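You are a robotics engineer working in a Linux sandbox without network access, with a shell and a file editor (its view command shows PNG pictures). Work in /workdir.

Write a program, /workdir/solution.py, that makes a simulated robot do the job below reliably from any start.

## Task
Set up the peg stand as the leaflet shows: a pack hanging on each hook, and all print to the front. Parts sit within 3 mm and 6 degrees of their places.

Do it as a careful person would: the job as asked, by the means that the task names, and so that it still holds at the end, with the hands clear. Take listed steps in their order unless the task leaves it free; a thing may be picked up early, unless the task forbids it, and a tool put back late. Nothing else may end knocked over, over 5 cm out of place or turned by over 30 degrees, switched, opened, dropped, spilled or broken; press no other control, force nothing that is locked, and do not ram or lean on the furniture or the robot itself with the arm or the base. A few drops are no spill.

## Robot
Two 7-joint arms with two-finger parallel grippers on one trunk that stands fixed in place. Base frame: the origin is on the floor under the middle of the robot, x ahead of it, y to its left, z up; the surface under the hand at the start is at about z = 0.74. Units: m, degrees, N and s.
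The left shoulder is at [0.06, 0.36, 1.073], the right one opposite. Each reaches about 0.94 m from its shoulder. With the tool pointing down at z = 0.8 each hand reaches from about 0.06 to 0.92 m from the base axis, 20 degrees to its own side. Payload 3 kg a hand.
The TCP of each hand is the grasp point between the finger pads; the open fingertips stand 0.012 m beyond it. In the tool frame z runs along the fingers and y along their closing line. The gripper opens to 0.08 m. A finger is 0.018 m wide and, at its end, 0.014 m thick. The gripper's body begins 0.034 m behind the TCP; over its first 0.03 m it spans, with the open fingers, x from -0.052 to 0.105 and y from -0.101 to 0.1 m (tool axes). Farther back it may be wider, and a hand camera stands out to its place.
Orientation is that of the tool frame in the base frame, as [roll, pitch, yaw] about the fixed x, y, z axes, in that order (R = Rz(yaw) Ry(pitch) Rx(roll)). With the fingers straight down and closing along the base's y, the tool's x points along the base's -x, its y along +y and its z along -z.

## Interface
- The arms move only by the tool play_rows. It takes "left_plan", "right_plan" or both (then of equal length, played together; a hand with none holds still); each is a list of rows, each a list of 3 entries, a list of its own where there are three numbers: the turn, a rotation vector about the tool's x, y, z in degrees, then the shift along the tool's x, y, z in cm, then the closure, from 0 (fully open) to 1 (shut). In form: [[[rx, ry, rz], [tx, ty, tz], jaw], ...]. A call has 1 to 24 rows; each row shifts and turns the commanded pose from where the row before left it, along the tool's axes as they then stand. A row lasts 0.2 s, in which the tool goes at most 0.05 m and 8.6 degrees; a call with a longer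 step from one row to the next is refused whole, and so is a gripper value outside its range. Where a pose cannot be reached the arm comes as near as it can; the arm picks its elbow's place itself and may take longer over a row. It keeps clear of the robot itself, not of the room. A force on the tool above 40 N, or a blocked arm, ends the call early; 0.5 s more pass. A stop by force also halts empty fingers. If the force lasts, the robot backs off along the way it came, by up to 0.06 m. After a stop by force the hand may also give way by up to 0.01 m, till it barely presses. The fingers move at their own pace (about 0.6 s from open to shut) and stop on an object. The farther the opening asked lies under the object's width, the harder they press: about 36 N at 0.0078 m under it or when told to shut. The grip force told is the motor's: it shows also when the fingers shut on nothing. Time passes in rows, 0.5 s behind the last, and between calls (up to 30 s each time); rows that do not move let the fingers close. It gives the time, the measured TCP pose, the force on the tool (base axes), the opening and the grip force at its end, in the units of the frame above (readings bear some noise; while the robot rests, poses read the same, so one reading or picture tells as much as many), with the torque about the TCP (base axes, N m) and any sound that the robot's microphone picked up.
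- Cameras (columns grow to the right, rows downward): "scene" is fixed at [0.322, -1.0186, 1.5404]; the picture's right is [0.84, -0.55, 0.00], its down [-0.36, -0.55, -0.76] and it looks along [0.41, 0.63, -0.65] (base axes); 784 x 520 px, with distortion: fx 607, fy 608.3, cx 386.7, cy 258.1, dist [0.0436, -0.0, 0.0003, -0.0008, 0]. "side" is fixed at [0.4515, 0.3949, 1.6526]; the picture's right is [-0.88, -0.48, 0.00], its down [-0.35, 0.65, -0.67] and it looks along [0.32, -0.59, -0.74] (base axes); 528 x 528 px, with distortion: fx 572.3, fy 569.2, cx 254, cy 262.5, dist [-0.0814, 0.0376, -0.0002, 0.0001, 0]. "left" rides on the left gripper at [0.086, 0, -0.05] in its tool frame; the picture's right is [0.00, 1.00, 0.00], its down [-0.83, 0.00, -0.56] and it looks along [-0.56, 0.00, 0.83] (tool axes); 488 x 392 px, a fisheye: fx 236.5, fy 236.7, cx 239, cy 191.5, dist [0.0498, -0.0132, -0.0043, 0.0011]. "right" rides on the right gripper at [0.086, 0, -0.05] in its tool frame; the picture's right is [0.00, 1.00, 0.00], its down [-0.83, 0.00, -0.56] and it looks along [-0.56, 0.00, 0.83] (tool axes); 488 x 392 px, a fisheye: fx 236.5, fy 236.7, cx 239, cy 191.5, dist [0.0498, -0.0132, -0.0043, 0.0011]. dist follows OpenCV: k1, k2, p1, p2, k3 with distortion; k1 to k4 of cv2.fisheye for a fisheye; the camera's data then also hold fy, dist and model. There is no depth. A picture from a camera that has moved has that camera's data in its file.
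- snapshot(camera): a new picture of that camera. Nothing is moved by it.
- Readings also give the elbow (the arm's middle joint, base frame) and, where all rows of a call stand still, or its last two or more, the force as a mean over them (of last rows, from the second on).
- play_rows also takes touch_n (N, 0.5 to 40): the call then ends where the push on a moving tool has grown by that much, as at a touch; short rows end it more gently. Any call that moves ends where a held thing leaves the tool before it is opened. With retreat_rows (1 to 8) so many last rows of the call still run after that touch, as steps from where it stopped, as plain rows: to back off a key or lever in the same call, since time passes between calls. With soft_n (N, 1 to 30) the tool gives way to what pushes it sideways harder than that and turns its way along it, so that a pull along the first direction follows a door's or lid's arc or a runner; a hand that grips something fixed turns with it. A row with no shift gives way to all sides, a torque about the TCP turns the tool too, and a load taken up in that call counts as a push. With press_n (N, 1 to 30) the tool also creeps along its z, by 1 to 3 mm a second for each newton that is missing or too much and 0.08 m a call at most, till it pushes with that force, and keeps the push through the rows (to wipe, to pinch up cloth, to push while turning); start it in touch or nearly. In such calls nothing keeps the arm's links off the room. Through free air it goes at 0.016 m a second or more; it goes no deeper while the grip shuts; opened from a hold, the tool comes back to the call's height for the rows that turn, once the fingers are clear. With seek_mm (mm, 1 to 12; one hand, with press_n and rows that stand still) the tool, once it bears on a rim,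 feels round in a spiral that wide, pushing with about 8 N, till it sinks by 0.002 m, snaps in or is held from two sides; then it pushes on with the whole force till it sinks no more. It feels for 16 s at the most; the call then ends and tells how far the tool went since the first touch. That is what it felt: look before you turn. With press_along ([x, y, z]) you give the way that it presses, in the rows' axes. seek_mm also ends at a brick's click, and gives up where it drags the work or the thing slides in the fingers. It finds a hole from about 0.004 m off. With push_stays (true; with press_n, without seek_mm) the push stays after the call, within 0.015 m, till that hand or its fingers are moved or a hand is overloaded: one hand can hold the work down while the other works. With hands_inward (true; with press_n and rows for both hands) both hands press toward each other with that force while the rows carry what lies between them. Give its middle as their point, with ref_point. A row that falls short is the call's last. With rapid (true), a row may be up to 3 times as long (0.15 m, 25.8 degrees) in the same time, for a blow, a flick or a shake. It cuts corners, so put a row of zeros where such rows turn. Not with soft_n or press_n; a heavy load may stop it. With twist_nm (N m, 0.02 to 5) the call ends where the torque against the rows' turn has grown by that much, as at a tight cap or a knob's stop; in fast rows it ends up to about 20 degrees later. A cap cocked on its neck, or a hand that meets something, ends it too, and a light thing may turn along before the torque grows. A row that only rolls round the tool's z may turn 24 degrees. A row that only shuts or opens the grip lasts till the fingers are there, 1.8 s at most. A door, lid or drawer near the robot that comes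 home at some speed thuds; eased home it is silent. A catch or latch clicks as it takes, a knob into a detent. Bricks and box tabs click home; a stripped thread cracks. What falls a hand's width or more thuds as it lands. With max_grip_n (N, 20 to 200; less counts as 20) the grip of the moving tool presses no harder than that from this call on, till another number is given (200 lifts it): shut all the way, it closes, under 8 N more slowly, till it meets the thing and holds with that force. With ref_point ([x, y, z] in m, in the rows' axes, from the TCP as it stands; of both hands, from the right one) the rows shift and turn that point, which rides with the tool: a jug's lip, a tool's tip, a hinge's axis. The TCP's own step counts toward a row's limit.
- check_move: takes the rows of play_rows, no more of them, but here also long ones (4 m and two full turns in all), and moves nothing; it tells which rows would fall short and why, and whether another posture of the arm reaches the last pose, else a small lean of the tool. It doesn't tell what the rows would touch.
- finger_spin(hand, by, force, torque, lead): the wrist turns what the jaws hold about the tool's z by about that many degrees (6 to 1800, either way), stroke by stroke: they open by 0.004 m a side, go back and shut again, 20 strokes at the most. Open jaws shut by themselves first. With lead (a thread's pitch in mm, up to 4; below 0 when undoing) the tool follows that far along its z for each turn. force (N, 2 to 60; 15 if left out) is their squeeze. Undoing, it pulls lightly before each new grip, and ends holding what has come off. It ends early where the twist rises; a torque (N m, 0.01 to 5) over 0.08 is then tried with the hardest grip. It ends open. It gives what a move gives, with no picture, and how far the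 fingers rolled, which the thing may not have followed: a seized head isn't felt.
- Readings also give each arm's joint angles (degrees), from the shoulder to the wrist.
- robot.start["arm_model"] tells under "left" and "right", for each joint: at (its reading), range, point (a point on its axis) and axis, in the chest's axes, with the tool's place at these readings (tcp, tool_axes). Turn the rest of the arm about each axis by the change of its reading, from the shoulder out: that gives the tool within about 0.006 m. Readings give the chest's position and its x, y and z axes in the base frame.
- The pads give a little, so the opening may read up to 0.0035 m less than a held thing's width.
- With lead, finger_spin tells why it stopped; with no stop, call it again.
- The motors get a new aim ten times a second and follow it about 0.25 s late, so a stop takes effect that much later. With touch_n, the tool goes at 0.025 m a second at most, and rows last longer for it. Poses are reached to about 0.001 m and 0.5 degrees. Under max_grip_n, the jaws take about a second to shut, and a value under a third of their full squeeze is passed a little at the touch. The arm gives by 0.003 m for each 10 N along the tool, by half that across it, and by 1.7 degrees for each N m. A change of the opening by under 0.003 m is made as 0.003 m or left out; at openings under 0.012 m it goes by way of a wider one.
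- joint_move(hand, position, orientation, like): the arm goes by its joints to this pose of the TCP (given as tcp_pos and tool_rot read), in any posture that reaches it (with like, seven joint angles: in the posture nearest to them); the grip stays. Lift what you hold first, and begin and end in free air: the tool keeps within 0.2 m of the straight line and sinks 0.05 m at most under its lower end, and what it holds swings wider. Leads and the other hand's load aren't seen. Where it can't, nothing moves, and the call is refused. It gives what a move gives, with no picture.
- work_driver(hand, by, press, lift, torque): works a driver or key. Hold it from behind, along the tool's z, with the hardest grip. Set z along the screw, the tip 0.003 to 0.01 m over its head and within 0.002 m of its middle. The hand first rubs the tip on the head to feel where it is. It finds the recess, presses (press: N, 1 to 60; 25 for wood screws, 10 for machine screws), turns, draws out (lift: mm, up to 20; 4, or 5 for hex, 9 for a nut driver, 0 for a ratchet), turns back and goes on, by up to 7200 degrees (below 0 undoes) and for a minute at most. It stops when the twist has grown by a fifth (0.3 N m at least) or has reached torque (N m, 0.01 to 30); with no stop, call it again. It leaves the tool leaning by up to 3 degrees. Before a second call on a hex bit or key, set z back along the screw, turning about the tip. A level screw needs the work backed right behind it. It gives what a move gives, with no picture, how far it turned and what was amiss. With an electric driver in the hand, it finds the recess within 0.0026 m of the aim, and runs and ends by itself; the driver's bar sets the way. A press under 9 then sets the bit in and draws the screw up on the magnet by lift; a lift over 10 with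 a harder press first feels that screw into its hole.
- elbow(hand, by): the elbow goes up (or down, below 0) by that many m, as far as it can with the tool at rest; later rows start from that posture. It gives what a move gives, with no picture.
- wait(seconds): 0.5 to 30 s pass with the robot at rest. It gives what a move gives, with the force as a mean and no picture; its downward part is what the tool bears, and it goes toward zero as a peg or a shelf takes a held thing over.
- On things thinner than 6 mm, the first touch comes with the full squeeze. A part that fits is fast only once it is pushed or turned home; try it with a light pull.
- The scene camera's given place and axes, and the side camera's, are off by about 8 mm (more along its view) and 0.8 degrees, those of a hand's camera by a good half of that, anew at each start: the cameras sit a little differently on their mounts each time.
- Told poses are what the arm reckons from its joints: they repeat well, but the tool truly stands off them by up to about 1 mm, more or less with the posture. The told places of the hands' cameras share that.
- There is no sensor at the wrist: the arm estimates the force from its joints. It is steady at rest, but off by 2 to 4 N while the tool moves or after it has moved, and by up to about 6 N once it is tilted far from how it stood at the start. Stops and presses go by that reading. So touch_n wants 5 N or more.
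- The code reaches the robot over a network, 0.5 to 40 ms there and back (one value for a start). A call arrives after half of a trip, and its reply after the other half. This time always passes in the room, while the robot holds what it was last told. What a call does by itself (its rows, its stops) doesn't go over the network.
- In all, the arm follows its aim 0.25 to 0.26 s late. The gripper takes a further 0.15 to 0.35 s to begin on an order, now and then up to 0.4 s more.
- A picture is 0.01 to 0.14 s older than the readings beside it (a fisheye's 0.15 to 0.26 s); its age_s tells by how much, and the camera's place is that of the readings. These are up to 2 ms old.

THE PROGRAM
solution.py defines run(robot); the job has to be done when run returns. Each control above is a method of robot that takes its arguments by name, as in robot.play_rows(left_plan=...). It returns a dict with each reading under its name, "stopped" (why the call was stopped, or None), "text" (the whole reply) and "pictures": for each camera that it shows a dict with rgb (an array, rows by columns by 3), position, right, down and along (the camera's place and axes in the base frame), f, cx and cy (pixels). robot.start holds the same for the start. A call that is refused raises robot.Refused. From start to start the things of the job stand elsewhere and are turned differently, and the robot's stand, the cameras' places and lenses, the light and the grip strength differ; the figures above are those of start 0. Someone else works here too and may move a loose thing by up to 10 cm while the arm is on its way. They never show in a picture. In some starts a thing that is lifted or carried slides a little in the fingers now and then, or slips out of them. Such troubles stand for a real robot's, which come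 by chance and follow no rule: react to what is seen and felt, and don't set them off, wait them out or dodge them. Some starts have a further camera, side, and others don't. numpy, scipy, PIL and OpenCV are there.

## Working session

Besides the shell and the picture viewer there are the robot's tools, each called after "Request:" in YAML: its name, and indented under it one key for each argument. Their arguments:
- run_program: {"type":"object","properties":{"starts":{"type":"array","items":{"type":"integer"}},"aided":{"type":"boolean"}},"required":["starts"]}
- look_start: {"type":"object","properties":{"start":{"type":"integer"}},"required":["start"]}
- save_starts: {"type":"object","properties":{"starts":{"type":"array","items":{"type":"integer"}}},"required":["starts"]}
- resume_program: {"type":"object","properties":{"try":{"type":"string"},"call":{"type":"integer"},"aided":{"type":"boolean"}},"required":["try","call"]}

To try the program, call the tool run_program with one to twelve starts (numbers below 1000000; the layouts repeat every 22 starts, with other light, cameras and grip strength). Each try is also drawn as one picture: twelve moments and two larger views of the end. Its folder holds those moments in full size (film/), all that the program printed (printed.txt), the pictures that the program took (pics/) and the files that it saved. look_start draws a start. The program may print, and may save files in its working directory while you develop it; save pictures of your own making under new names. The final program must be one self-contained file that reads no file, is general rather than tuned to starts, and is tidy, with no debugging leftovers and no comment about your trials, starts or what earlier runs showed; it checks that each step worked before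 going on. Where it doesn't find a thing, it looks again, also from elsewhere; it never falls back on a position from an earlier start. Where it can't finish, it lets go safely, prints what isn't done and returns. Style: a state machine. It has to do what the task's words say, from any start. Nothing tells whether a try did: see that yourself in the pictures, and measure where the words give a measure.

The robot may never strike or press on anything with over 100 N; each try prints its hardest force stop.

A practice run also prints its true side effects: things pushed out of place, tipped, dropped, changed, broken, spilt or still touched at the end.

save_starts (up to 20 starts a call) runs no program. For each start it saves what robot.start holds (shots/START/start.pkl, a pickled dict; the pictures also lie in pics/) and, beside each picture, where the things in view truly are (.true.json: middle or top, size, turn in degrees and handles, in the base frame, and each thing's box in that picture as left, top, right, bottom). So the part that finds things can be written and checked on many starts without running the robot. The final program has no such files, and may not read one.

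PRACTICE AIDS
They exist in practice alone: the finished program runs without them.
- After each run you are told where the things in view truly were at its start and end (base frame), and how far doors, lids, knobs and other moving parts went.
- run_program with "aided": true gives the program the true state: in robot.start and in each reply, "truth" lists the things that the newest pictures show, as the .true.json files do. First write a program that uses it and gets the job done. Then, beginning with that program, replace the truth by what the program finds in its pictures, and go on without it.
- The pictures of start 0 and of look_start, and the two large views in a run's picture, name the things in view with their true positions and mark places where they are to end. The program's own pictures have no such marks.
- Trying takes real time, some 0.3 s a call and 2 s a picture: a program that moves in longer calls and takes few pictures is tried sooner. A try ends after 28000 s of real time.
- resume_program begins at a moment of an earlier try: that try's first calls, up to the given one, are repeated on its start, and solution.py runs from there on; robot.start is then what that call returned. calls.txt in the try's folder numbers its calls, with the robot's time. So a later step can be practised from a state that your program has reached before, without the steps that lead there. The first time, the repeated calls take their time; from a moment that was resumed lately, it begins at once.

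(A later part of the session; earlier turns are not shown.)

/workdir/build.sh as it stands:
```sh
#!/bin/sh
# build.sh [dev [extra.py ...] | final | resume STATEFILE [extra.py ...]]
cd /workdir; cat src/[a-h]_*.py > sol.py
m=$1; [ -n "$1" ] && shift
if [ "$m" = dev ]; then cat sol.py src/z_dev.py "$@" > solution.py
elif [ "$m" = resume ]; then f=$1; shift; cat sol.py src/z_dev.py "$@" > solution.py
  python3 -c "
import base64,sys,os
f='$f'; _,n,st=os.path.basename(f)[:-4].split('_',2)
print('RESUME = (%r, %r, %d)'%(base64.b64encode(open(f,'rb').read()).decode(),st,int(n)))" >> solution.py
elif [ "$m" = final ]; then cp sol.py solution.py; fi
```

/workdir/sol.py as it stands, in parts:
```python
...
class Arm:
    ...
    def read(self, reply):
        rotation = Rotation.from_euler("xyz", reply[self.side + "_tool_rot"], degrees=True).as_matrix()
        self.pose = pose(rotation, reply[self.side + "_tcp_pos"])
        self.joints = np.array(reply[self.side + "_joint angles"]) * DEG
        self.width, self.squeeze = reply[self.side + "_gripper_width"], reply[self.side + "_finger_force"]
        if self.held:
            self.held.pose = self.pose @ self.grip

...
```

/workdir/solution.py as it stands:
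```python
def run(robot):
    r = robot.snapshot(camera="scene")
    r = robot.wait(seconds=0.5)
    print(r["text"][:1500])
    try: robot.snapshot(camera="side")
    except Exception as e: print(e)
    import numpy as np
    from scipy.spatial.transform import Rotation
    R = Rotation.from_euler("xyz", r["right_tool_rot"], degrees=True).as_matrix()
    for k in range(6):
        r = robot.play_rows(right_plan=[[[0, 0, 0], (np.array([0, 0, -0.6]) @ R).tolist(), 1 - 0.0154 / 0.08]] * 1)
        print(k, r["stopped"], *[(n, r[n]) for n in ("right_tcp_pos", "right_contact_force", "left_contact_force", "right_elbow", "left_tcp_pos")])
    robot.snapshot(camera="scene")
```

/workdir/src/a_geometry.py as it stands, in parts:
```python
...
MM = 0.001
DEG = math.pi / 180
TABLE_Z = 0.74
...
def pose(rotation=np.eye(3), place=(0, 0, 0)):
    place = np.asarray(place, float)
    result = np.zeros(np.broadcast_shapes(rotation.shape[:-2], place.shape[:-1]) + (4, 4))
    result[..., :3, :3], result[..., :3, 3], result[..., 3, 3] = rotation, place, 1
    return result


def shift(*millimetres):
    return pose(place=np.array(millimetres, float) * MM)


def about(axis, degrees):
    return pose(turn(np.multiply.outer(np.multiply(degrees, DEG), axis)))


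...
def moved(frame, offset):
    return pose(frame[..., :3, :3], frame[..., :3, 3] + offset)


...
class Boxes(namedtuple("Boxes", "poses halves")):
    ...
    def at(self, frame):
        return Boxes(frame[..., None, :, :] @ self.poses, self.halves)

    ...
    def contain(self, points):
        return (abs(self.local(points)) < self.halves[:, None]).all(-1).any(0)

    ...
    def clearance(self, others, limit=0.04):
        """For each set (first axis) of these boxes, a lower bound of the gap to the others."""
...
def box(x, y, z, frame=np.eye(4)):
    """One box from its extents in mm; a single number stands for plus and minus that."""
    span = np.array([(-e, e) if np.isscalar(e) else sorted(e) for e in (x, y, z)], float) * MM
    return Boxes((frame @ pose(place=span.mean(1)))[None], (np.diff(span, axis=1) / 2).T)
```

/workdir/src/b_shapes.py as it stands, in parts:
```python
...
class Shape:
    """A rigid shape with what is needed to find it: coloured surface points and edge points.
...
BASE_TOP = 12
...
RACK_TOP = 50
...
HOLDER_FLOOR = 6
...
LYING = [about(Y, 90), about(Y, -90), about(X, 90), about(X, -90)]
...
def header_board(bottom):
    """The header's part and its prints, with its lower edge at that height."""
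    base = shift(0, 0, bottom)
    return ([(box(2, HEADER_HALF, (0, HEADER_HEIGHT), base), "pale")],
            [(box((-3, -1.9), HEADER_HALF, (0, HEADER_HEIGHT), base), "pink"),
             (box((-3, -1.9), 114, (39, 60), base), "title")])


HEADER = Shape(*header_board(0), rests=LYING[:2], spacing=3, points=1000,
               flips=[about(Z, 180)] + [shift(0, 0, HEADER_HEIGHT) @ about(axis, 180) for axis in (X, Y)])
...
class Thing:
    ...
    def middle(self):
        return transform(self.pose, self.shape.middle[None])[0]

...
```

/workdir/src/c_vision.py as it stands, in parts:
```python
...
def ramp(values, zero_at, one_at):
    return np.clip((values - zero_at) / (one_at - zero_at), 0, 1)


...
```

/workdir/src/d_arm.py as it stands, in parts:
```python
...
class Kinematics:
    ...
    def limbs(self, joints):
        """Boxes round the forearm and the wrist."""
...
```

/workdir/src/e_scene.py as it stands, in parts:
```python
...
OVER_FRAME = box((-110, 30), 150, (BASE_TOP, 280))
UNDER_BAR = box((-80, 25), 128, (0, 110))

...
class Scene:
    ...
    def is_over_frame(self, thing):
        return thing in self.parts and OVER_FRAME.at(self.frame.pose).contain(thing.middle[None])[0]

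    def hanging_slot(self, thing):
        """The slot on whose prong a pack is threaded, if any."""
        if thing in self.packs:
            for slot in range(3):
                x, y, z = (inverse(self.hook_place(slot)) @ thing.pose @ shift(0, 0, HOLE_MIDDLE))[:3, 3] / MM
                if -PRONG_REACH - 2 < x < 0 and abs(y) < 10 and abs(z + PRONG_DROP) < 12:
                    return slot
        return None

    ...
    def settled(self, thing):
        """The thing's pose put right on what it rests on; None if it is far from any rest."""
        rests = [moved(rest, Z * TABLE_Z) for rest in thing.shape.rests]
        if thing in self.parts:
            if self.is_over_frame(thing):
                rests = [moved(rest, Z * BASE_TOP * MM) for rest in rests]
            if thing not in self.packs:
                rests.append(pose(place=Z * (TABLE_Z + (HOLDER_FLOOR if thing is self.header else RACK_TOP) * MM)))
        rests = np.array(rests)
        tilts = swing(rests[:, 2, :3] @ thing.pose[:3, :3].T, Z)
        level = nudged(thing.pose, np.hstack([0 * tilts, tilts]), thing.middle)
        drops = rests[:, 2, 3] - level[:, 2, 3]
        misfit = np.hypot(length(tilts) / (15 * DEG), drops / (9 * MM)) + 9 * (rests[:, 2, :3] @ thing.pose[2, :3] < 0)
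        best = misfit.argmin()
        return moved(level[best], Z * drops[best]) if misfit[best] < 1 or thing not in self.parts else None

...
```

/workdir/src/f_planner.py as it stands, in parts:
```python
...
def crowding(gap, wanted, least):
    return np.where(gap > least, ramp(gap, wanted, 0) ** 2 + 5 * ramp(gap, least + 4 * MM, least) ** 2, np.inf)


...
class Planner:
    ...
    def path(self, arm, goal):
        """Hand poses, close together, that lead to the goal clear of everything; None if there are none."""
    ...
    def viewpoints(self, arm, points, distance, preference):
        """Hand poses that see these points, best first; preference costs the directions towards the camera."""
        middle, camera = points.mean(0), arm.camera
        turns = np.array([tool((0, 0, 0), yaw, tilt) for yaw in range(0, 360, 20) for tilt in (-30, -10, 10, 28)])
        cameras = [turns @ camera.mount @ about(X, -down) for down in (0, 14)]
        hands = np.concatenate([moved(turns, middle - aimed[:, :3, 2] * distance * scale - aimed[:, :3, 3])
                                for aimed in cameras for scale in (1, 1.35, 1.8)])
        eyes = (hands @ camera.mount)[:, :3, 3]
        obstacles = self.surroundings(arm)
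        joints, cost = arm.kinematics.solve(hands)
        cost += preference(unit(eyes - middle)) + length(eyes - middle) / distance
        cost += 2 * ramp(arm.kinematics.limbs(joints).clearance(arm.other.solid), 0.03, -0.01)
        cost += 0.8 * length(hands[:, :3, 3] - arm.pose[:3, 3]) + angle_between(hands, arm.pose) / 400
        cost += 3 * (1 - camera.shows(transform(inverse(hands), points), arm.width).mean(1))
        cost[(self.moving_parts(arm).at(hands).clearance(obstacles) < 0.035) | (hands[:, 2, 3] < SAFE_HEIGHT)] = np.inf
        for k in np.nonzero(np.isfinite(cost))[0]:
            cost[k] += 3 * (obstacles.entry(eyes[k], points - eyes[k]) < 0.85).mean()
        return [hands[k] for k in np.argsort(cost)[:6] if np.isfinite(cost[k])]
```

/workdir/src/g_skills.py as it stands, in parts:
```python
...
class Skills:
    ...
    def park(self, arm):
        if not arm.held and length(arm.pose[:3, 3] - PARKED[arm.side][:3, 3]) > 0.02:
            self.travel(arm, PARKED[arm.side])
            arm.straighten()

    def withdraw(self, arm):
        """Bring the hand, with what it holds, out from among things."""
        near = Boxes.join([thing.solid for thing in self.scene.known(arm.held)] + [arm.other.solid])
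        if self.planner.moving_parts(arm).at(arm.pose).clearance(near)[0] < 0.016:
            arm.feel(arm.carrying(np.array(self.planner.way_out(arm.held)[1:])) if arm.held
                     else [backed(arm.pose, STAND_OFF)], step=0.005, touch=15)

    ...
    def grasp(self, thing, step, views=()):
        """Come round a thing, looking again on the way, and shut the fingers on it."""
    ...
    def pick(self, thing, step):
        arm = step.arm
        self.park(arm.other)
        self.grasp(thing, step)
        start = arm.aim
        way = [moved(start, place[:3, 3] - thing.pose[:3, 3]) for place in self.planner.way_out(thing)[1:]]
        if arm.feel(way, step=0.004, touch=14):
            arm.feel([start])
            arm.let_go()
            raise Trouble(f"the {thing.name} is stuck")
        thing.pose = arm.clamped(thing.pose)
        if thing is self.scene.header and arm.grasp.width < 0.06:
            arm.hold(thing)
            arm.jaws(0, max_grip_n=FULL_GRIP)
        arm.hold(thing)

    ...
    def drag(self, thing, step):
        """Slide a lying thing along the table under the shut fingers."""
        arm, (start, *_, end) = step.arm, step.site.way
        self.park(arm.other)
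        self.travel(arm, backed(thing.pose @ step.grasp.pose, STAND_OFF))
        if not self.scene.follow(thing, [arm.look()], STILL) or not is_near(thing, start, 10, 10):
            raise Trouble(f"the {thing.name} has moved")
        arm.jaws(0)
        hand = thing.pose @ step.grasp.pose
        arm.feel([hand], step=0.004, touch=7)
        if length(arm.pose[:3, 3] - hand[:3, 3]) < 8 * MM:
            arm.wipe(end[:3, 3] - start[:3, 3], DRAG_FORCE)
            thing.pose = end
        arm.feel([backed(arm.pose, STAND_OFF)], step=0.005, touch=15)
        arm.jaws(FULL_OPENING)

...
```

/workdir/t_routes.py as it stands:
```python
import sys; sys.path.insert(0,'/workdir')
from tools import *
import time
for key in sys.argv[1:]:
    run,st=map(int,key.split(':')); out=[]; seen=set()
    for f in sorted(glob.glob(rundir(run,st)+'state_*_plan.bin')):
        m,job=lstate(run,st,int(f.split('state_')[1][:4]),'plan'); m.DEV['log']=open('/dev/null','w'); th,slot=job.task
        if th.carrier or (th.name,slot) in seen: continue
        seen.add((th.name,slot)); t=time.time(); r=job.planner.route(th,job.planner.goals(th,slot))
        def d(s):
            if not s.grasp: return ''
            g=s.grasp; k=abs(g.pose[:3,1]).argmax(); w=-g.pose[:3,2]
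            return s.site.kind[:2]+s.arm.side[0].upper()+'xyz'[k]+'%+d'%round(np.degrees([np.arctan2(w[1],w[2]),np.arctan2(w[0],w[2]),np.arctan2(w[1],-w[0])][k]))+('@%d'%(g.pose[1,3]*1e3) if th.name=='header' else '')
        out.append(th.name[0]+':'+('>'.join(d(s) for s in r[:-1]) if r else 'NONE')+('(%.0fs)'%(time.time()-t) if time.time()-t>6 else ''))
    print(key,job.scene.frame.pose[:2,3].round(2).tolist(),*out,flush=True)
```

```bash
cd /workdir && cat src/d_arm.py
```

```text
# ---------------------------------------------------------------- arms

class Trouble(Exception):
    """A step didn't go as planned."""


class FellShort(Trouble):
    """The arm didn't get to a pose."""


DOWN = pose(np.diag([-1.0, 1.0, -1.0]))
FULL_OPENING = 0.08
WRIST_TO_TCP = 0.207
GENTLE_GRIP, FULL_GRIP = 20, 200


def tool(place, yaw=0, tilt=0):
    """The hand pointing down, its fingers swung by tilt towards the direction yaw."""
    return moved(about(Z, yaw) @ about(Y, -tilt) @ DOWN, np.array(place, float))


def backed(hand, distance):
    return hand @ pose(place=[0, 0, -distance])


class Kinematics:
    """The arm's joints, for telling beforehand which poses it reaches with ease."""

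    def __init__(self, model, chest):
        self.zero, self.limits = np.array(model["at"]) * DEG, np.array(model["range"]) * DEG
        self.points = transform(chest, np.array(model["point"]))
        self.axes = unit(np.array(model["axis"]) @ chest[:3, :3].T)
        self.hand = chest @ pose(turn(turn_vector(np.array(model["tool_axes"]).T)), model["tcp"])
        self.shoulder = self.points[0]
        self.span = length(self.points[3] - self.shoulder) + length(self.points[5] - self.points[3])
        self.cross = np.cross(np.eye(3), self.axes[:, None])

    def forward(self, joints):
        """The hand's poses, and a point on and the direction of each joint's axis."""
        rotation, place = np.tile(np.eye(3), (len(joints), 1, 1)), np.zeros((len(joints), 3))
        points, axes = [], []
        angles = (joints - self.zero).T[..., None, None]
        for angle, point, axis, cross in zip(angles, self.points, self.axes, self.cross):
            points.append(rotation @ point + place)
            axes.append(rotation @ axis)
            rotation = rotation @ (np.eye(3) + np.sin(angle) * cross + (1 - np.cos(angle)) * cross @ cross)
            place = points[-1] - rotation @ point
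        return pose(rotation, place) @ self.hand, np.stack(points, 1), np.stack(axes, 1)

    def may_reach(self, hands):
        return length(hands[..., :3, 3] - WRIST_TO_TCP * hands[..., :3, 2] - self.shoulder) < self.span + 0.09

    def _first_guess(self, hands):
        wrist = hands[:, :3, 3] - WRIST_TO_TCP * hands[:, :3, 2] - self.shoulder
        joints = np.tile(np.array([0, 15, 0, 100, 0, 65, 0]) * DEG, (len(hands), 1))
        joints[:, 0] = np.arctan2(wrist[:, 1], wrist[:, 0])
        guess, _, axes = self.forward(joints)
        upright = turn(swing(hands[:, :3, 2], guess[:, :3, 2])) @ hands[:, :3, :3]
        joints[:, 6] = (turn_vector(upright @ np.swapaxes(guess[:, :3, :3], 1, 2)) * axes[:, 6]).sum(1)
        return joints

    def solve(self, hands, seeds=None):
        """Joint angles with the elbow up, and how awkward each pose is (infinite: out of reach)."""
        joints = self._first_guess(hands) if seeds is None else seeds.copy()
        freedom = np.array([1, 1, 0.3, 1, 1, 1, 1])
        for _ in range(26):
            now, points, axes = self.forward(joints)
            error = np.hstack([hands[:, :3, 3] - now[:, :3, 3], 0.3 * turn_vector(hands @ inverse(now))])
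            columns = np.concatenate([np.cross(axes, now[:, None, :3, 3] - points), 0.3 * axes], -1) * freedom[:, None]
            damping = 0.2 * np.minimum(length(error), 0.08) + 1e-5
            normal = np.swapaxes(columns, 1, 2) @ columns + np.eye(6) * damping[:, None, None]
            step = (columns @ np.linalg.solve(normal, error[..., None]))[..., 0] * freedom
            joints += step / np.maximum(abs(step).max(1, keepdims=True) / 0.4, 1)
            joints[:, :6] = np.clip(joints[:, :6], self.limits[:6, 0], self.limits[:6, 1])
            joints[:, 3] = np.maximum(joints[:, 3], 24 * DEG)
        if seeds is None:
            lowest_roll = self.limits[6].mean() - math.pi
            joints[:, 6] = lowest_roll + (joints[:, 6] - lowest_roll) % (2 * math.pi)
        spare_reach = self.span - length(points[:, 5] - self.shoulder)
        spare_turn = np.minimum(joints - self.limits[:, 0], self.limits[:, 1] - joints).min(1) / DEG
        strain = (ramp(spare_reach, 0.03, 0) + ramp(spare_reach, 0.008, 0) + ramp(spare_turn, 25, 5)
                  + 0.7 * ramp(joints[:, 5] / DEG, 20, 0) + 0.7 * ramp(abs(joints[:, 4]) / DEG, 60, 120))
        is_reached = (length(error) < 0.5 * MM) & (spare_reach > 1.5 * MM) & (spare_turn > 5)
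        return joints, np.where(is_reached, strain, np.inf)

    def limbs(self, joints):
        """Boxes round the forearm and the wrist."""
        _, points, axes = self.forward(joints)
        wrist, across = points[:, 5], axes[:, 5]
        forearm = axes[:, 4] * np.sign(((wrist - points[:, 3]) * axes[:, 4]).sum(1, keepdims=True))
        offset = points[:, 6] - wrist
        offset = unit(offset - (offset * axes[:, 6]).sum(1, keepdims=True) * axes[:, 6])
        frames = [pose(np.stack([way, across, np.cross(way, across)], -1), wrist + way * ahead)
                  for way, ahead in ((forearm, -0.16), (offset, 0.044))]
        return Boxes(np.stack(frames, 1), np.array([[0.21, 0.1, 0.055], [0.09, 0.06, 0.06]]))


class Arm:
    """One arm: its readings, its moves, its camera and what it holds."""

    def __init__(self, robot, side):
        start = robot.start
        self.robot, self.side = robot, side
        chest = pose(np.array(start["chest axes"]).T, start["chest position"])
        self.kinematics = Kinematics(start["arm_model"][side], chest)
        self.held = self.grasp = self.grip = None
        self.camera = self.other = None
        self.read(start)
        self.aim, self.closure = self.pose, 0.0

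    def read(self, reply):
        rotation = Rotation.from_euler("xyz", reply[self.side + "_tool_rot"], degrees=True).as_matrix()
        self.pose = pose(rotation, reply[self.side + "_tcp_pos"])
        self.joints = np.array(reply[self.side + "_joint angles"]) * DEG
        self.width, self.squeeze = reply[self.side + "_gripper_width"], reply[self.side + "_finger_force"]
        if self.held:
            self.held.pose = self.pose @ self.grip

    @property
    def solid(self):
        limbs = self.kinematics.limbs(self.joints[None])
        return Boxes.join([hand_boxes(self.width).at(self.pose), Boxes(limbs.poses[0], limbs.halves)])

    @property
    def is_empty(self):
        """Whether the jaws, shut for the present grasp, have nothing between them."""
        return self.width < self.grasp.least_width or self.squeeze < 2

    def hold(self, thing):
        """Note that the thing, where it is now, rides with this hand."""
        self.held, self.grip, thing.carrier = thing, inverse(self.pose) @ thing.pose, self

    def hold_as(self, facing):
        """Note how the held thing sits in the hand, and which way round: as it was taken to be, or flipped."""
        self.grasp = self.grasp._replace(pose=inverse(facing) @ self.held.pose @ self.grasp.pose)
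        self.held.pose = facing
        self.hold(self.held)

    def clamped(self, frame):
        """The nearest pose of the held thing that lies flat between the pads."""
        meant, closing, tcp = frame @ self.grasp.pose, self.pose[:3, 1], self.pose[:3, 3]
        flat = nudged(frame, np.r_[0, 0, 0, swing(meant[:3, 1], closing)], tcp)
        return moved(flat, closing * (closing @ (tcp - (flat @ self.grasp.pose)[:3, 3])))

    def may_hold(self, frame):
        """Whether the held thing can have slid to this pose."""
        slide = length((frame @ inverse(self.grip))[:3, 3] - self.pose[:3, 3])
        return slide < (15 if self.held.shape is HOOK else 35) * MM

    def slack(self, down=4, aside=0, pivot=3):
        """How far the held thing may have moved (mm, degrees): it slides, mostly down, and turns between the pads."""
        closing, lever = self.pose[:3, 1], self.held.middle - self.pose[:3, 3]
        slides = [np.r_[(Z - closing * closing[2]) * down * MM, 0, 0, 0],
                  np.r_[np.cross(Z, closing) * aside * MM, 0, 0, 0],
                  np.r_[np.cross(closing, lever), closing] * pivot * DEG]
        return np.linalg.cholesky(sum(np.outer(slide, slide) for slide in slides) + spread_of(0.4, 0.4, 0.3, 0.3) ** 2)

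    def carrying(self, thing_poses):
        """The hand's poses that put the held thing at those poses."""
        return thing_poses @ inverse(self.grip)

    def _play(self, rows, **options):
        reply = self.robot.play_rows(**{self.side + "_plan": rows}, **options)
        self.read(reply)
        if reply["stopped"]:
            self.aim = self.pose
        if self.held and ("left the tool" in (reply["stopped"] or "") or self.is_empty):
            thing, self.aim = self.held, self.pose
            self.let_go()
            if not thing.carrier:
                thing.lose()
            raise Trouble(f"the {thing.name} slipped out of the fingers")
        return reply["stopped"]

    def _still_row(self):
        return [[0, 0, 0], [0, 0, 0], self.closure]

    def _rows(self, hands, step, corners):
        rows, last = [], self.aim
        for hand in hands:
            rotation, offset = turn_vector(inverse(last) @ hand), hand[:3, 3] - last[:3, 3]
            count = math.ceil(max(length(offset) / step, length(rotation) / min(8 * DEG, 5 * step), 1e-6))
            for k in range(count):
                axes = last[:3, :3] @ turn(rotation * k / count)
                rows.append([(rotation / count / DEG).tolist(), (offset @ axes / count * 100).tolist(), self.closure])
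            if corners:
                rows.append(self._still_row())
            last = hand
        return rows

    def _arrive(self, goal):
        """Later rows start from the goal, unless the arm fell short of it."""
        is_reached = length(goal[:3, 3] - self.pose[:3, 3]) < 8 * MM and angle_between(goal, self.pose) < 5
        self.aim = goal if is_reached else self.pose

    def feel(self, hands, step=0.004, touch=8):
        """Go slowly through these poses till a touch; tell whether there was one."""
        rows = self._rows(hands, step, corners=False)
        for first in range(0, len(rows), 24):
            if self._play(rows[first:first + 24], touch_n=touch):
                return True
        self._arrive(hands[-1])
        return False

    def push(self, hands, step=0.01, corners=True):
        """Go through these poses, also against a light contact."""
        rows = self._rows(hands, step, corners)
        for first in range(0, len(rows), 24):
            stopped = self._play(rows[first:first + 24])
            if stopped:
                raise Trouble(f"the {self.side} arm was stopped: {stopped}")
        self._arrive(hands[-1])

    def move(self, hands, step=0.01, corners=True):
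        """Go through these poses in free air, and see that the last one is reached."""
        goal = hands[-1]
        for _ in range(3):
            self.push(hands, step, corners)
            error = self.pose[:3, 3] - goal[:3, 3]
            if length(error) < 2 * MM and angle_between(self.pose, goal) < 0.8:
                self.aim = nudged(goal, 0.35 * np.r_[error, turn_vector(self.pose @ inverse(goal))], goal[:3, 3])
                return
            self.aim, hands = self.pose, [goal]
            if length(error) > 0.03 or angle_between(self.pose, goal) > 10:
                break
        if length(error) > 4 * MM or angle_between(self.pose, goal) > 2:
            raise FellShort(f"the {self.side} arm fell short of a pose")

    def wipe(self, offset, force):
        """Slide the fingertips by a level offset while they press down."""
        rows = self._rows([moved(self.aim, offset)], 0.004, corners=False)
        for first in range(0, len(rows), 20):
            down = (-self.pose[2, :3]).tolist()
            if self._play([self._still_row()] * 4 + rows[first:first + 20], press_n=force, press_along=down):
                break
        self.aim = self.pose

    def jaws(self, width, **options):
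        self.closure = float(np.clip(1 - width / FULL_OPENING, 0, 1))
        self._play([self._still_row()] * 3, **options)

    def pinch(self):
        """Shut the jaws by small steps till they just press, for a thing that a firm grip would dent."""
        for width in np.arange(max(self.grasp.width - 4 * MM, 0), -3 * MM, -3.2 * MM):
            self.jaws(width, max_grip_n=GENTLE_GRIP)
            if self.squeeze > 5 or self.width < self.grasp.least_width:
                break

    def let_go(self):
        thing, self.held = self.held, None
        thing.carrier = self.other if self.other.held is thing else None
        self.jaws(self.grasp.opening)

    def straighten(self):
        """Bring the elbow back over the arm where it has swung far round. The hand must be in free air."""
        if abs(self.joints[2]) > 40 * DEG:
            (joints,), _ = self.kinematics.solve(self.pose[None])
            angles = Rotation.from_matrix(self.pose[:3, :3]).as_euler("xyz", degrees=True)
            self.read(self.robot.joint_move(hand=self.side, position=self.pose[:3, 3].tolist(),
                                            orientation=angles.tolist(), like=(joints / DEG).tolist()))
            self.aim = self.pose

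    def look(self):
        """A picture from the hand's camera, once the hand has come to rest."""
        self._play([self._still_row()])
        picture = self.robot.snapshot(camera=self.side)["pictures"][self.side]
        self.camera = self.camera or Camera(picture, self.pose)
        robot_parts = Boxes.join([finger_boxes(self.width).at(self.pose), self.other.solid])
        return View(self.camera, picture["rgb"], self.pose, robot_parts)
```

```bash
cd /workdir && cat > tmp/e.py <<'EOF'
import sys; sys.path.insert(0,'/workdir'); from ed import *
sub('b_shapes.py', '''HEADER = Shape(*header_board(0), rests=LYING[:2], spacing=3, points=1000,''',
 '''HEADER = Shape(*header_board(0), rests=[np.eye(4), about(X, 180)] + LYING[:2], spacing=3, points=1000,''')
sub('e_scene.py', '''UNDER_BAR = box(''', '''IN_HOLDER = box(12, 150, (25, 60))
UNDER_BAR = box(''')
sub('e_scene.py', '''    def hanging_slot(self, thing):''', '''    def is_in_holder(self, thing):
        return (thing is self.header and self.holder.pose is not None
                and IN_HOLDER.at(self.holder.pose).contain(thing.middle[None])[0])

    def hanging_slot(self, thing):''')
sub('e_scene.py', '''        rests = [moved(rest, Z * TABLE_Z) for rest in thing.shape.rests]
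        if thing in self.parts:
            if self.is_over_frame(thing):
                rests = [moved(rest, Z * BASE_TOP * MM) for rest in rests]
            if thing not in self.packs:
                rests.append(pose(place=Z * (TABLE_Z + (HOLDER_FLOOR if thing is self.header else RACK_TOP) * MM)))
        rests = np.array(rests)
''', '''        floor = BASE_TOP if self.is_over_frame(thing) else HOLDER_FLOOR if self.is_in_holder(thing) else 0
        on_rack = [shift(0, 0, RACK_TOP)] * (thing in self.hooks)
        rests = moved(np.array([*shift(0, 0, floor) @ thing.shape.rests, *on_rack]), Z * TABLE_Z)
''')
sub('d_arm.py', '''    def hold(self, thing):''', '''    @property
    def is_twisted(self):
        """Whether the elbow has swung far round."""
        return abs(self.joints[2]) > 40 * DEG

    def hold(self, thing):''')
sub('d_arm.py', '''        """Bring the elbow back over the arm where it has swung far round. The hand must be in free air."""
        if abs(self.joints[2]) > 40 * DEG:''', '''        """Bring the elbow back over the arm. The hand must be in free air."""
        if self.is_twisted:''')
sub('g_skills.py', '''    def withdraw(self, arm):''', '''    def get_ready(self, arm):
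        """Give an empty hand the table to itself, and its arm the posture that the planner reckons with."""
        self.park(arm.other)
        if arm.is_twisted:
            self.park(arm)

    def withdraw(self, arm):''')
sub('g_skills.py', '''        arm = step.arm
        self.park(arm.other)
        self.grasp(thing, step)''', '''        arm = step.arm
        self.get_ready(arm)
        self.grasp(thing, step)''')
sub('g_skills.py', '''step.arm, step.site.way
        self.park(arm.other)''', '''step.arm, step.site.way
        self.get_ready(arm)''')
sub('f_planner.py', '''        cost += 2 * ramp(arm.kinematics.limbs(joints).clearance(arm.other.solid), 0.03, -0.01)''',
'''        cost += 2 * crowding(arm.kinematics.limbs(joints).clearance(arm.other.solid), 0.03, -5 * MM)''')
EOF
python tmp/e.py && cat src/a_geometry.py | sed -n 1,152p; grep -n "def resting_poses" -A14 src/c_vision.py
```

```text
"""Set up the peg stand: hooks on the bar, a pack on each hook, the header in the posts.

Every thing is found and measured by fitting its shape to the hand cameras' pictures.
A planner chooses grasps, set-downs and hand-overs, and a state machine runs the steps,
checks each one and goes back where a thing has moved, slid or fallen.

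Poses are 4 x 4 matrices in the base frame, in metres. A thing's own axes are: x towards
its back, y to its left as the robot faces its front, z up.
"""
import itertools
import math
from collections import Counter, namedtuple
from enum import Enum

import cv2
import numpy as np
from scipy import ndimage
from scipy.linalg import block_diag
from scipy.spatial.transform import Rotation

MM = 0.001
DEG = math.pi / 180
TABLE_Z = 0.74
X, Y, Z = np.eye(3)


# ---------------------------------------------------------------- poses

def turn(vector):
    """Rotation matrices from rotation vectors."""
    vector = np.asarray(vector, float)
    return Rotation.from_rotvec(vector.reshape(-1, 3)).as_matrix().reshape(vector.shape + (3,))


def turn_vector(matrix):
    """Rotation vectors from rotation matrices or poses."""
    matrix = matrix[..., :3, :3]
    return Rotation.from_matrix(matrix.reshape(-1, 3, 3)).as_rotvec().reshape(matrix.shape[:-1])


def pose(rotation=np.eye(3), place=(0, 0, 0)):
    place = np.asarray(place, float)
    result = np.zeros(np.broadcast_shapes(rotation.shape[:-2], place.shape[:-1]) + (4, 4))
    result[..., :3, :3], result[..., :3, 3], result[..., 3, 3] = rotation, place, 1
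    return result


def shift(*millimetres):
    return pose(place=np.array(millimetres, float) * MM)


def about(axis, degrees):
    return pose(turn(np.multiply.outer(np.multiply(degrees, DEG), axis)))


def inverse(frame):
    back = np.swapaxes(frame[..., :3, :3], -1, -2)
    return pose(back, -(back @ frame[..., :3, 3:])[..., 0])


def transform(frame, points):
    """Points (n, 3) of one or many poses, in the frame that the poses are given in."""
    return points @ np.swapaxes(frame[..., :3, :3], -1, -2) + frame[..., None, :3, 3]


def moved(frame, offset):
    return pose(frame[..., :3, :3], frame[..., :3, 3] + offset)


def nudged(frame, step, pivot):
    """The pose shifted by step[:3] and turned by step[3:] about a point, in base axes."""
    rotation = turn(step[..., 3:])
    arm = (rotation @ (frame[..., :3, 3] - pivot)[..., None])[..., 0]
    return pose(rotation @ frame[..., :3, :3], pivot + arm + step[..., :3])


def length(vectors):
    return np.linalg.norm(vectors, axis=-1)


def unit(vectors):
    return vectors / (length(vectors)[..., None] + 1e-12)


def angle_between(first, second):
    """The turn from one pose to another, in degrees."""
    trace = (first[..., :3, :3] * second[..., :3, :3]).sum((-1, -2))
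    return np.arccos(np.clip((trace - 1) / 2, -1, 1)) / DEG


def swing(start, end):
    """The shortest turn from one direction to another, as a rotation vector."""
    normal = np.cross(start, end)
    return unit(normal) * np.arctan2(length(normal), (start * end).sum(-1))[..., None]


class Boxes(namedtuple("Boxes", "poses halves")):
    """Oriented boxes: the poses of their middles and their half sizes."""

    def at(self, frame):
        return Boxes(frame[..., None, :, :] @ self.poses, self.halves)

    @staticmethod
    def join(groups):
        groups = [Boxes(np.zeros((0, 4, 4)), np.zeros((0, 3)))] + list(groups)
        return Boxes(*(np.concatenate(parts) for parts in zip(*groups)))

    def local(self, points):
        return transform(inverse(self.poses), points)

    def contain(self, points):
        return (abs(self.local(points)) < self.halves[:, None]).all(-1).any(0)

    def lowest(self):
        return (self.poses[:, 2, 3] - (abs(self.poses[:, 2, :3]) * self.halves).sum(1)).min()

    def entry(self, eye, offsets):
        """Where the rays eye + t * offsets first meet a box, as t."""
        start = self.local(eye[None])
        slope = 1 / (offsets @ self.poses[:, :3, :3] + 1e-15)
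        middle, spread = -start * slope, (self.halves[:, None] - 0.05 * MM) * abs(slope)
        near, far = (middle - spread).max(-1), (middle + spread).min(-1)
        return np.where((far > near) & (near > 0), near, np.inf).min(0, initial=np.inf)

    def clearance(self, others, limit=0.04):
        """For each set (first axis) of these boxes, a lower bound of the gap to the others."""
        poses = self.poses.reshape((-1,) + self.poses.shape[-3:])
        halves = np.broadcast_to(self.halves, poses.shape[:2] + (3,))
        result = np.full(len(poses), limit)
        centres = others.local(poses[..., :3, 3].reshape(-1, 3))
        outside = length(np.maximum(abs(centres) - others.halves[:, None], 0))
        other, own = np.nonzero(outside < length(halves).ravel() + limit)
        a, b = others.halves[other], halves.reshape(-1, 3)[own]
        t = centres[other, own]
        r = np.swapaxes(others.poses[other, :3, :3], 1, 2) @ poses.reshape(-1, 4, 4)[own, :3, :3]
        s = abs(r)
        gap = np.maximum((abs(t) - a - np.einsum("nij,nj->ni", s, b)).max(1),
                         (abs(np.einsum("ni,nij->nj", t, r)) - b - np.einsum("ni,nij->nj", a, s)).max(1))
        for i, j in itertools.product(range(3), repeat=2):
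            i1, i2, j1, j2 = (i + 1) % 3, (i + 2) % 3, (j + 1) % 3, (j + 2) % 3
            size = np.hypot(r[:, i1, j], r[:, i2, j])
            apart = (abs(t[:, i2] * r[:, i1, j] - t[:, i1] * r[:, i2, j]) - a[:, i1] * s[:, i2, j]
                     - a[:, i2] * s[:, i1, j] - b[:, j1] * s[:, i, j2] - b[:, j2] * s[:, i, j1])
            gap = np.where(size > 0.05, np.maximum(gap, apart / (size + 1e-9)), gap)
        np.minimum.at(result, own // poses.shape[1], gap)
        return result


def box(x, y, z, frame=np.eye(4)):
    """One box from its extents in mm; a single number stands for plus and minus that."""
    span = np.array([(-e, e) if np.isscalar(e) else sorted(e) for e in (x, y, z)], float) * MM
    return Boxes((frame @ pose(place=span.mean(1)))[None], (np.diff(span, axis=1) / 2).T)
410:def resting_poses(shape, places, floors=(TABLE_Z,), rests=None, step=15):
411-    """All ways in which the shape can lie on those floors with its middle over those places."""
412-    turned = (about(Z, np.arange(0, 360, step))[:, None] @ (shape.rests if rests is None else rests)).reshape(-1, 4, 4)
413-    middles = transform(turned, shape.middle[None])[:, 0] * [1, 1, 0]
414-    poses = [moved(turned, [x, y, floor] - middles) for x, y, _ in places for floor in floors]
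415-    return np.array(poses).reshape(-1, 4, 4)
```

```bash
cd /workdir && ./build.sh dev src/x_inject.py && python -c "import ast;ast.parse(open('solution.py').read())" && awk 'length>120' sol.py | head && cp sol.py bak/final_e.py && timeout 500 python t_routes.py 41:111 2>&1 | tail -12
```

```text
41:111 [0.8, -0.15] h:orRx-10 h:orRx-30 h:orRx-40 r:orRy-15 b:orRy-22 y:orRy-7 h:orLx+32@50>haRx-22@-70
```

Request:
run_program:
  starts: [166,167,168,169,170,171,172,173]
  aided: true

```text
start 166: the program ran to its end; ended at 1743 s after 1121 calls; force stops 0; side effects: none; picture: runs/047_start166/film.png
truly, at the start (base frame, m): display hook middle [0.73, 0.115, 0.785], turned -90.0 degrees; pack of hair pins middle [0.791, -0.532, 0.793], turned 144.0 degrees; display hook middle [0.73, 0.05, 0.785], turned -90.0 degrees; pack of hair ties middle [0.608, -0.57, 0.793], turned 163.0 degrees; display hook middle [0.73, -0.015, 0.785], turned -90.0 degrees; pack of hair clips middle [0.667, -0.464, 0.793], turned 28.0 degrees; header board middle [0.895, 0.08, 0.781], turned -90.0 degrees
truly, at the end (base frame, m): display hook middle [0.73, 0.115, 0.785], turned -90.0 degrees; pack of hair pins middle [0.791, -0.532, 0.793], turned 144.0 degrees; display hook middle [0.73, 0.05, 0.785], turned -90.0 degrees; pack of hair ties middle [0.608, -0.57, 0.793], turned 163.0 degrees; display hook middle [0.666, -0.26, 0.75], turned -138.0 degrees; pack of hair clips middle [0.667, -0.464, 0.793], turned 28.0 degrees; header board middle [0.895, 0.08, 0.781], turned -90.0 degrees
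PUT: the hook slipped out of the fingers
PICK: the hook is not where it was
Not in place: hook, hook, hook, red pack, blue pack, yellow pack, header

start 167: the program ran to its end; ended at 896 s after 576 calls; force stops 0; side effects: none; picture: runs/047_start167/film.png
truly, at the start (base frame, m): display hook middle [0.68, 0.165, 0.785], turned -90.0 degrees; pack of hair pins middle [0.811, -0.478, 0.793], turned 90.0 degrees; display hook middle [0.68, 0.1, 0.785], turned -90.0 degrees; pack of hair ties middle [0.62, -0.14, 0.793], turned 62.0 degrees; display hook middle [0.68, 0.035, 0.785], turned -90.0 degrees; pack of hair clips middle [0.652, -0.55, 0.793], turned 1.0 degrees; header board middle [0.845, 0.13, 0.781], turned -90.0 degrees; peg stand frame middle [0.76, -0.2, 0.848], turned -90.0 degrees
truly, at the end (base frame, m): display hook middle [0.77, -0.115, 0.899], turned -90.0 degrees; pack of hair pins middle [0.764, -0.115, 0.839], turned -90.0 degrees; display hook middle [0.77, -0.201, 0.899], turned -90.0 degrees; pack of hair ties middle [0.766, -0.201, 0.839], turned -90.0 degrees; display hook middle [0.77, -0.285, 0.899], turned -90.0 degrees; pack of hair clips middle [0.765, -0.285, 0.839], turned -90.0 degrees; header board middle [0.8, -0.2, 0.975], turned -90.0 degrees
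PUT: the red pack slipped out of the fingers
PUT: the yellow pack slipped out of the fingers
HAND_OVER: the header slipped out of the fingers
The stand is set up.

start 168: the program ran to its end; ended at 928 s after 577 calls; force stops 0; side effects: none; picture: runs/047_start168/film.png
truly, at the start (base frame, m): display hook middle [0.68, 0.115, 0.785], turned -90.0 degrees; pack of hair pins middle [0.68, -0.64, 0.793], turned 78.0 degrees; display hook middle [0.68, 0.05, 0.785], turned -90.0 degrees; pack of hair ties middle [0.705, -0.564, 0.793], turned 48.0 degrees; display hook middle [0.68, -0.015, 0.785], turned -90.0 degrees; pack of hair clips middle [0.813, -0.632, 0.793], turned -79.0 degrees; header board middle [0.845, 0.08, 0.781], turned -90.0 degrees; peg stand frame middle [0.76, -0.25, 0.848], turned -90.0 degrees
truly, at the end (base frame, m): display hook middle [0.77, -0.165, 0.899], turned -90.0 degrees; pack of hair pins middle [0.765, -0.165, 0.839], turned -90.0 degrees; display hook middle [0.77, -0.25, 0.899], turned -90.0 degrees; pack of hair ties middle [0.765, -0.25, 0.839], turned -90.0 degrees; display hook middle [0.77, -0.335, 0.899], turned -90.0 degrees; pack of hair clips middle [0.767, -0.334, 0.839], turned -90.0 degrees; header board middle [0.8, -0.25, 0.975], turned -90.0 degrees
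PUT: the red pack slipped out of the fingers
PICK: the fingers met something on the way to the red pack
PUT: the blue pack slipped out of the fingers
PUT: the yellow pack slipped out of the fingers
HAND_OVER: the header slipped out of the fingers
The stand is set up.

start 169: the program did not end by itself; ended at 514 s after 352 calls; force stops 0; side effects: none; picture: runs/047_start169/film.png
truly, at the start (base frame, m): display hook middle [0.68, 0.065, 0.785], turned -90.0 degrees; pack of hair pins middle [0.725, -0.533, 0.793], turned -33.0 degrees; display hook middle [0.68, 0.0, 0.785], turned -90.0 degrees; pack of hair ties middle [0.563, -0.444, 0.793], turned -107.0 degrees; display hook middle [0.68, -0.065, 0.785], turned -90.0 degrees; pack of hair clips middle [0.602, -0.538, 0.793], turned -74.0 degrees; header board middle [0.845, 0.03, 0.781], turned -90.0 degrees; peg stand frame middle [0.76, -0.3, 0.848], turned -90.0 degrees
truly, at the end (base frame, m): display hook middle [0.77, -0.215, 0.899], turned -90.0 degrees; pack of hair pins middle [0.765, -0.215, 0.839], turned -90.0 degrees; display hook middle [0.77, -0.3, 0.899], turned -90.0 degrees; pack of hair ties middle [0.765, -0.3, 0.839], turned -90.0 degrees; display hook middle [0.77, -0.385, 0.899], turned -90.0 degrees; pack of hair clips middle [0.767, -0.385, 0.839], turned -90.0 degrees; header board middle [0.644, 0.009, 0.742], turned -89.0 degrees; peg stand frame middle [0.76, -0.3, 0.848], turned -90.0 degrees
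PUT: the yellow pack slipped out of the fingers
PUT: the header slipped out of the fingers

start 170: the program ran to its end; ended at 778 s after 518 calls; force stops 0; side effects: none; picture: runs/047_start170/film.png
truly, at the start (base frame, m): display hook middle [0.68, 0.215, 0.785], turned -90.0 degrees; pack of hair pins middle [0.726, -0.608, 0.793], turned -96.0 degrees; display hook middle [0.68, 0.15, 0.785], turned -90.0 degrees; pack of hair ties middle [0.711, -0.36, 0.793], turned 169.0 degrees; display hook middle [0.68, 0.085, 0.785], turned -90.0 degrees; pack of hair clips middle [0.657, -0.617, 0.793], turned 57.0 degrees; header board middle [0.845, 0.18, 0.781], turned -90.0 degrees; peg stand frame middle [0.76, -0.15, 0.848], turned -90.0 degrees
truly, at the end (base frame, m): display hook middle [0.77, -0.065, 0.899], turned -90.0 degrees; pack of hair pins middle [0.766, -0.065, 0.839], turned -90.0 degrees; display hook middle [0.77, -0.149, 0.899], turned -90.0 degrees; pack of hair ties middle [0.765, -0.149, 0.839], turned -90.0 degrees; display hook middle [0.77, -0.236, 0.899], turned -90.0 degrees; pack of hair clips middle [0.765, -0.236, 0.839], turned -90.0 degrees; header board middle [0.8, -0.15, 0.975], turned -90.0 degrees
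PUT: the red pack slipped out of the fingers
PUT: the yellow pack slipped out of the fingers
HAND_OVER: the header slipped out of the fingers
The stand is set up.

start 171: the program ran to its end; ended at 832 s after 566 calls; force stops 0; side effects: none; picture: runs/047_start171/film.png
truly, at the start (base frame, m): display hook middle [0.73, 0.165, 0.785], turned -90.0 degrees; pack of hair pins middle [0.632, -0.421, 0.793], turned -75.0 degrees; display hook middle [0.73, 0.1, 0.785], turned -90.0 degrees; pack of hair ties middle [0.684, -0.517, 0.793], turned 31.0 degrees; display hook middle [0.73, 0.035, 0.785], turned -90.0 degrees; pack of hair clips middle [0.709, -0.43, 0.793], turned -101.0 degrees; header board middle [0.895, 0.13, 0.781], turned -90.0 degrees; peg stand frame middle [0.81, -0.2, 0.848], turned -90.0 degrees
truly, at the end (base frame, m): display hook middle [0.82, -0.114, 0.899], turned -90.0 degrees; pack of hair pins middle [0.816, -0.114, 0.839], turned -90.0 degrees; display hook middle [0.82, -0.2, 0.899], turned -90.0 degrees; pack of hair ties middle [0.816, -0.2, 0.839], turned -90.0 degrees; display hook middle [0.82, -0.285, 0.899], turned -90.0 degrees; pack of hair clips middle [0.815, -0.285, 0.839], turned -90.0 degrees; header board middle [0.85, -0.2, 0.975], turned -90.0 degrees
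PUT: the blue pack slipped out of the fingers
PUT: the yellow pack slipped out of the fingers
HAND_OVER: the header slipped out of the fingers
The stand is set up.

start 172: the program ran to its end; ended at 762 s after 515 calls; force stops 0; side effects: none; picture: runs/047_start172/film.png
truly, at the start (base frame, m): display hook middle [0.68, 0.165, 0.785], turned -90.0 degrees; pack of hair pins middle [0.692, -0.505, 0.793], turned 26.0 degrees; display hook middle [0.68, 0.1, 0.785], turned -90.0 degrees; pack of hair ties middle [0.747, -0.435, 0.793], turned 84.0 degrees; display hook middle [0.68, 0.035, 0.785], turned -90.0 degrees; pack of hair clips middle [0.581, -0.336, 0.793], turned -166.0 degrees; header board middle [0.845, 0.13, 0.781], turned -90.0 degrees; peg stand frame middle [0.76, -0.2, 0.848], turned -90.0 degrees
truly, at the end (base frame, m): display hook middle [0.77, -0.114, 0.899], turned -90.0 degrees; pack of hair pins middle [0.765, -0.114, 0.839], turned -90.0 degrees; display hook middle [0.77, -0.2, 0.899], turned -90.0 degrees; pack of hair ties middle [0.765, -0.2, 0.839], turned -90.0 degrees; display hook middle [0.77, -0.285, 0.899], turned -90.0 degrees; pack of hair clips middle [0.765, -0.285, 0.839], turned -90.0 degrees; header board middle [0.8, -0.2, 0.975], turned -90.0 degrees
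PUT: the red pack slipped out of the fingers
PUT: the blue pack slipped out of the fingers
PUT: the yellow pack slipped out of the fingers
HAND_OVER: the header slipped out of the fingers
The stand is set up.

start 173: the program ran to its end; ended at 868 s after 582 calls; force stops 0; side effects: none; picture: runs/047_start173/film.png
truly, at the start (base frame, m): display hook middle [0.68, 0.115, 0.785], turned -90.0 degrees; pack of hair pins middle [0.737, -0.477, 0.793], turned -23.0 degrees; display hook middle [0.68, 0.05, 0.785], turned -90.0 degrees; pack of hair ties middle [0.604, -0.609, 0.793], turned 167.0 degrees; display hook middle [0.68, -0.015, 0.785], turned -90.0 degrees; pack of hair clips middle [0.675, -0.543, 0.793], turned -53.0 degrees; header board middle [0.845, 0.08, 0.781], turned -90.0 degrees; peg stand frame middle [0.76, -0.25, 0.848], turned -90.0 degrees
truly, at the end (base frame, m): display hook middle [0.77, -0.165, 0.899], turned -90.0 degrees; pack of hair pins middle [0.765, -0.165, 0.839], turned -90.0 degrees; display hook middle [0.77, -0.25, 0.899], turned -90.0 degrees; pack of hair ties middle [0.764, -0.25, 0.839], turned -90.0 degrees; display hook middle [0.77, -0.335, 0.899], turned -90.0 degrees; pack of hair clips middle [0.766, -0.335, 0.839], turned -90.0 degrees; header board middle [0.8, -0.25, 0.975], turned -90.0 degrees
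PUT: the blue pack slipped out of the fingers
PUT: the yellow pack slipped out of the fingers
PICK: the yellow pack has moved
PICK: the yellow pack has moved
PUT: the header slipped out of the fingers
PUT: the header doesn't go into its slots
The stand is set up.
```

```bash
cd /workdir && ls runs/047_start169 | head -30 && tail -5 runs/047_start169/calls.txt && tail -25 runs/047_start169/log.txt | cut -c1-220; cat runs/047_start169/printed.txt | tail
```

```text
calls.txt
film
film.png
log.txt
pics
printed.txt
solution.py
state_0026_choose.bin
state_0026_plan.bin
state_0042_plan.bin
state_0072_choose.bin
state_0072_plan.bin
state_0089_plan.bin
state_0119_choose.bin
state_0119_plan.bin
state_0136_plan.bin
state_0166_choose.bin
state_0166_plan.bin
state_0182_plan.bin
state_0208_choose.bin
state_0208_plan.bin
state_0226_plan.bin
state_0250_choose.bin
state_0250_plan.bin
state_0267_plan.bin
state_0271_choose.bin
state_0271_recover.bin
state_0281_choose.bin
state_0281_plan.bin
state_0296_plan.bin
348 509.9 s play_rows
349 509.9 s snapshot
350 513.5 s play_rows
351 514.2 s play_rows
352 514.2 s snapshot
 459.8 #320    follow yellow pack [85, 86] True [1.79] moved [-0.9  0.8  0.1 -0.2  0.1  0.3] ERR [-0.8  0.9  1.2] yaw 0.2 tilt 1.3/1
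 459.8 #320    measure yellow pack [85, 86] met 0.84 moved [ 0.3 -0.4 -0.7  0.1  0.3 -0.3] ERR [-0.3  0.5  0.5] yaw -0.1 tilt 1.0/1
 459.8 #320    measure frame [85, 86] met 0.69 moved [-0.1  0.2  0.5 -0.1 -0.2 -0. ] ERR [0.9 0.2 0.4] yaw 0.0 tilt 0.1/0
 459.8 #320 CHOOSE ('yellow pack', 2) cpu 67
 459.8 #320 PLAN ('header', None) cpu 67
 459.8 #320    route origin lean15 right x[  0 -50  64] from[  0 -37  93] cam[0 9 4] | posts lean0 right 
 459.8 #320 PICK ('header', None) cpu 67
 473.1 #325    follow header [87] True [1.92] moved [ 0.6 -2.   0.6  0.   0.   0. ] ERR [ 0.8 -0.7  0. ] yaw -0.1 tilt 0.1/0
 477.3 #329    follow header [88, 87] True [1.91] moved [-0.2 -0.4  0.   0.   0.   0. ] ERR [ 0.6 -1.   0. ] yaw -0.0 tilt 0.1/0
 480.9 #333    follow header [89, 88, 87] True [1.77] moved [-0. -0.  0.  0.  0.  0.] ERR [ 0.6 -1.   0.1] yaw -0.0 tilt 0.0/0
 484.3 #335    jaws right 0 {'max_grip_n': 20} -> 0.0081 F [-7.4 -1.4  3.4]
 488.6 #337    jaws right 0 {'max_grip_n': 200} -> 0.0034 F [-1.1 -0.2  0.1]
 488.6 #337 PLAN ('header', None) cpu 68
 488.6 #337    route posts lean0 right 
 488.6 #337 PUT ('header', None) cpu 69
 488.6 #337 INJECT header way [-129.  314.   99.]
 495.6 #341    LOST header (0.6723 0.0140 0.8383)[-0.1 -8.3 -2.2]
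 495.6 #341 TROUBLE the header slipped out of the fingers
 495.6 #341 RECOVER ('header', None) cpu 69
 495.6 #341 CHOOSE ('header', None) cpu 69
 495.6 #341 SEARCH ('header', None) cpu 69
 514.2 #352    find header [90, 91, 92] [2.0, 1.99, 1.99]  (0.6785 0.0095 0.7429)[ 111.3  -89.9 -110.5] ERR [-0.5  0.1  0.9] yaw -111.5 tilt 90.0/90
 514.2 #352 CHOOSE ('header', None) cpu 71
 514.2 #352 PLAN ('header', None) cpu 71
 514.2 #352    route NONE
PUT: the yellow pack slipped out of the fingers
PUT: the header slipped out of the fingers
```

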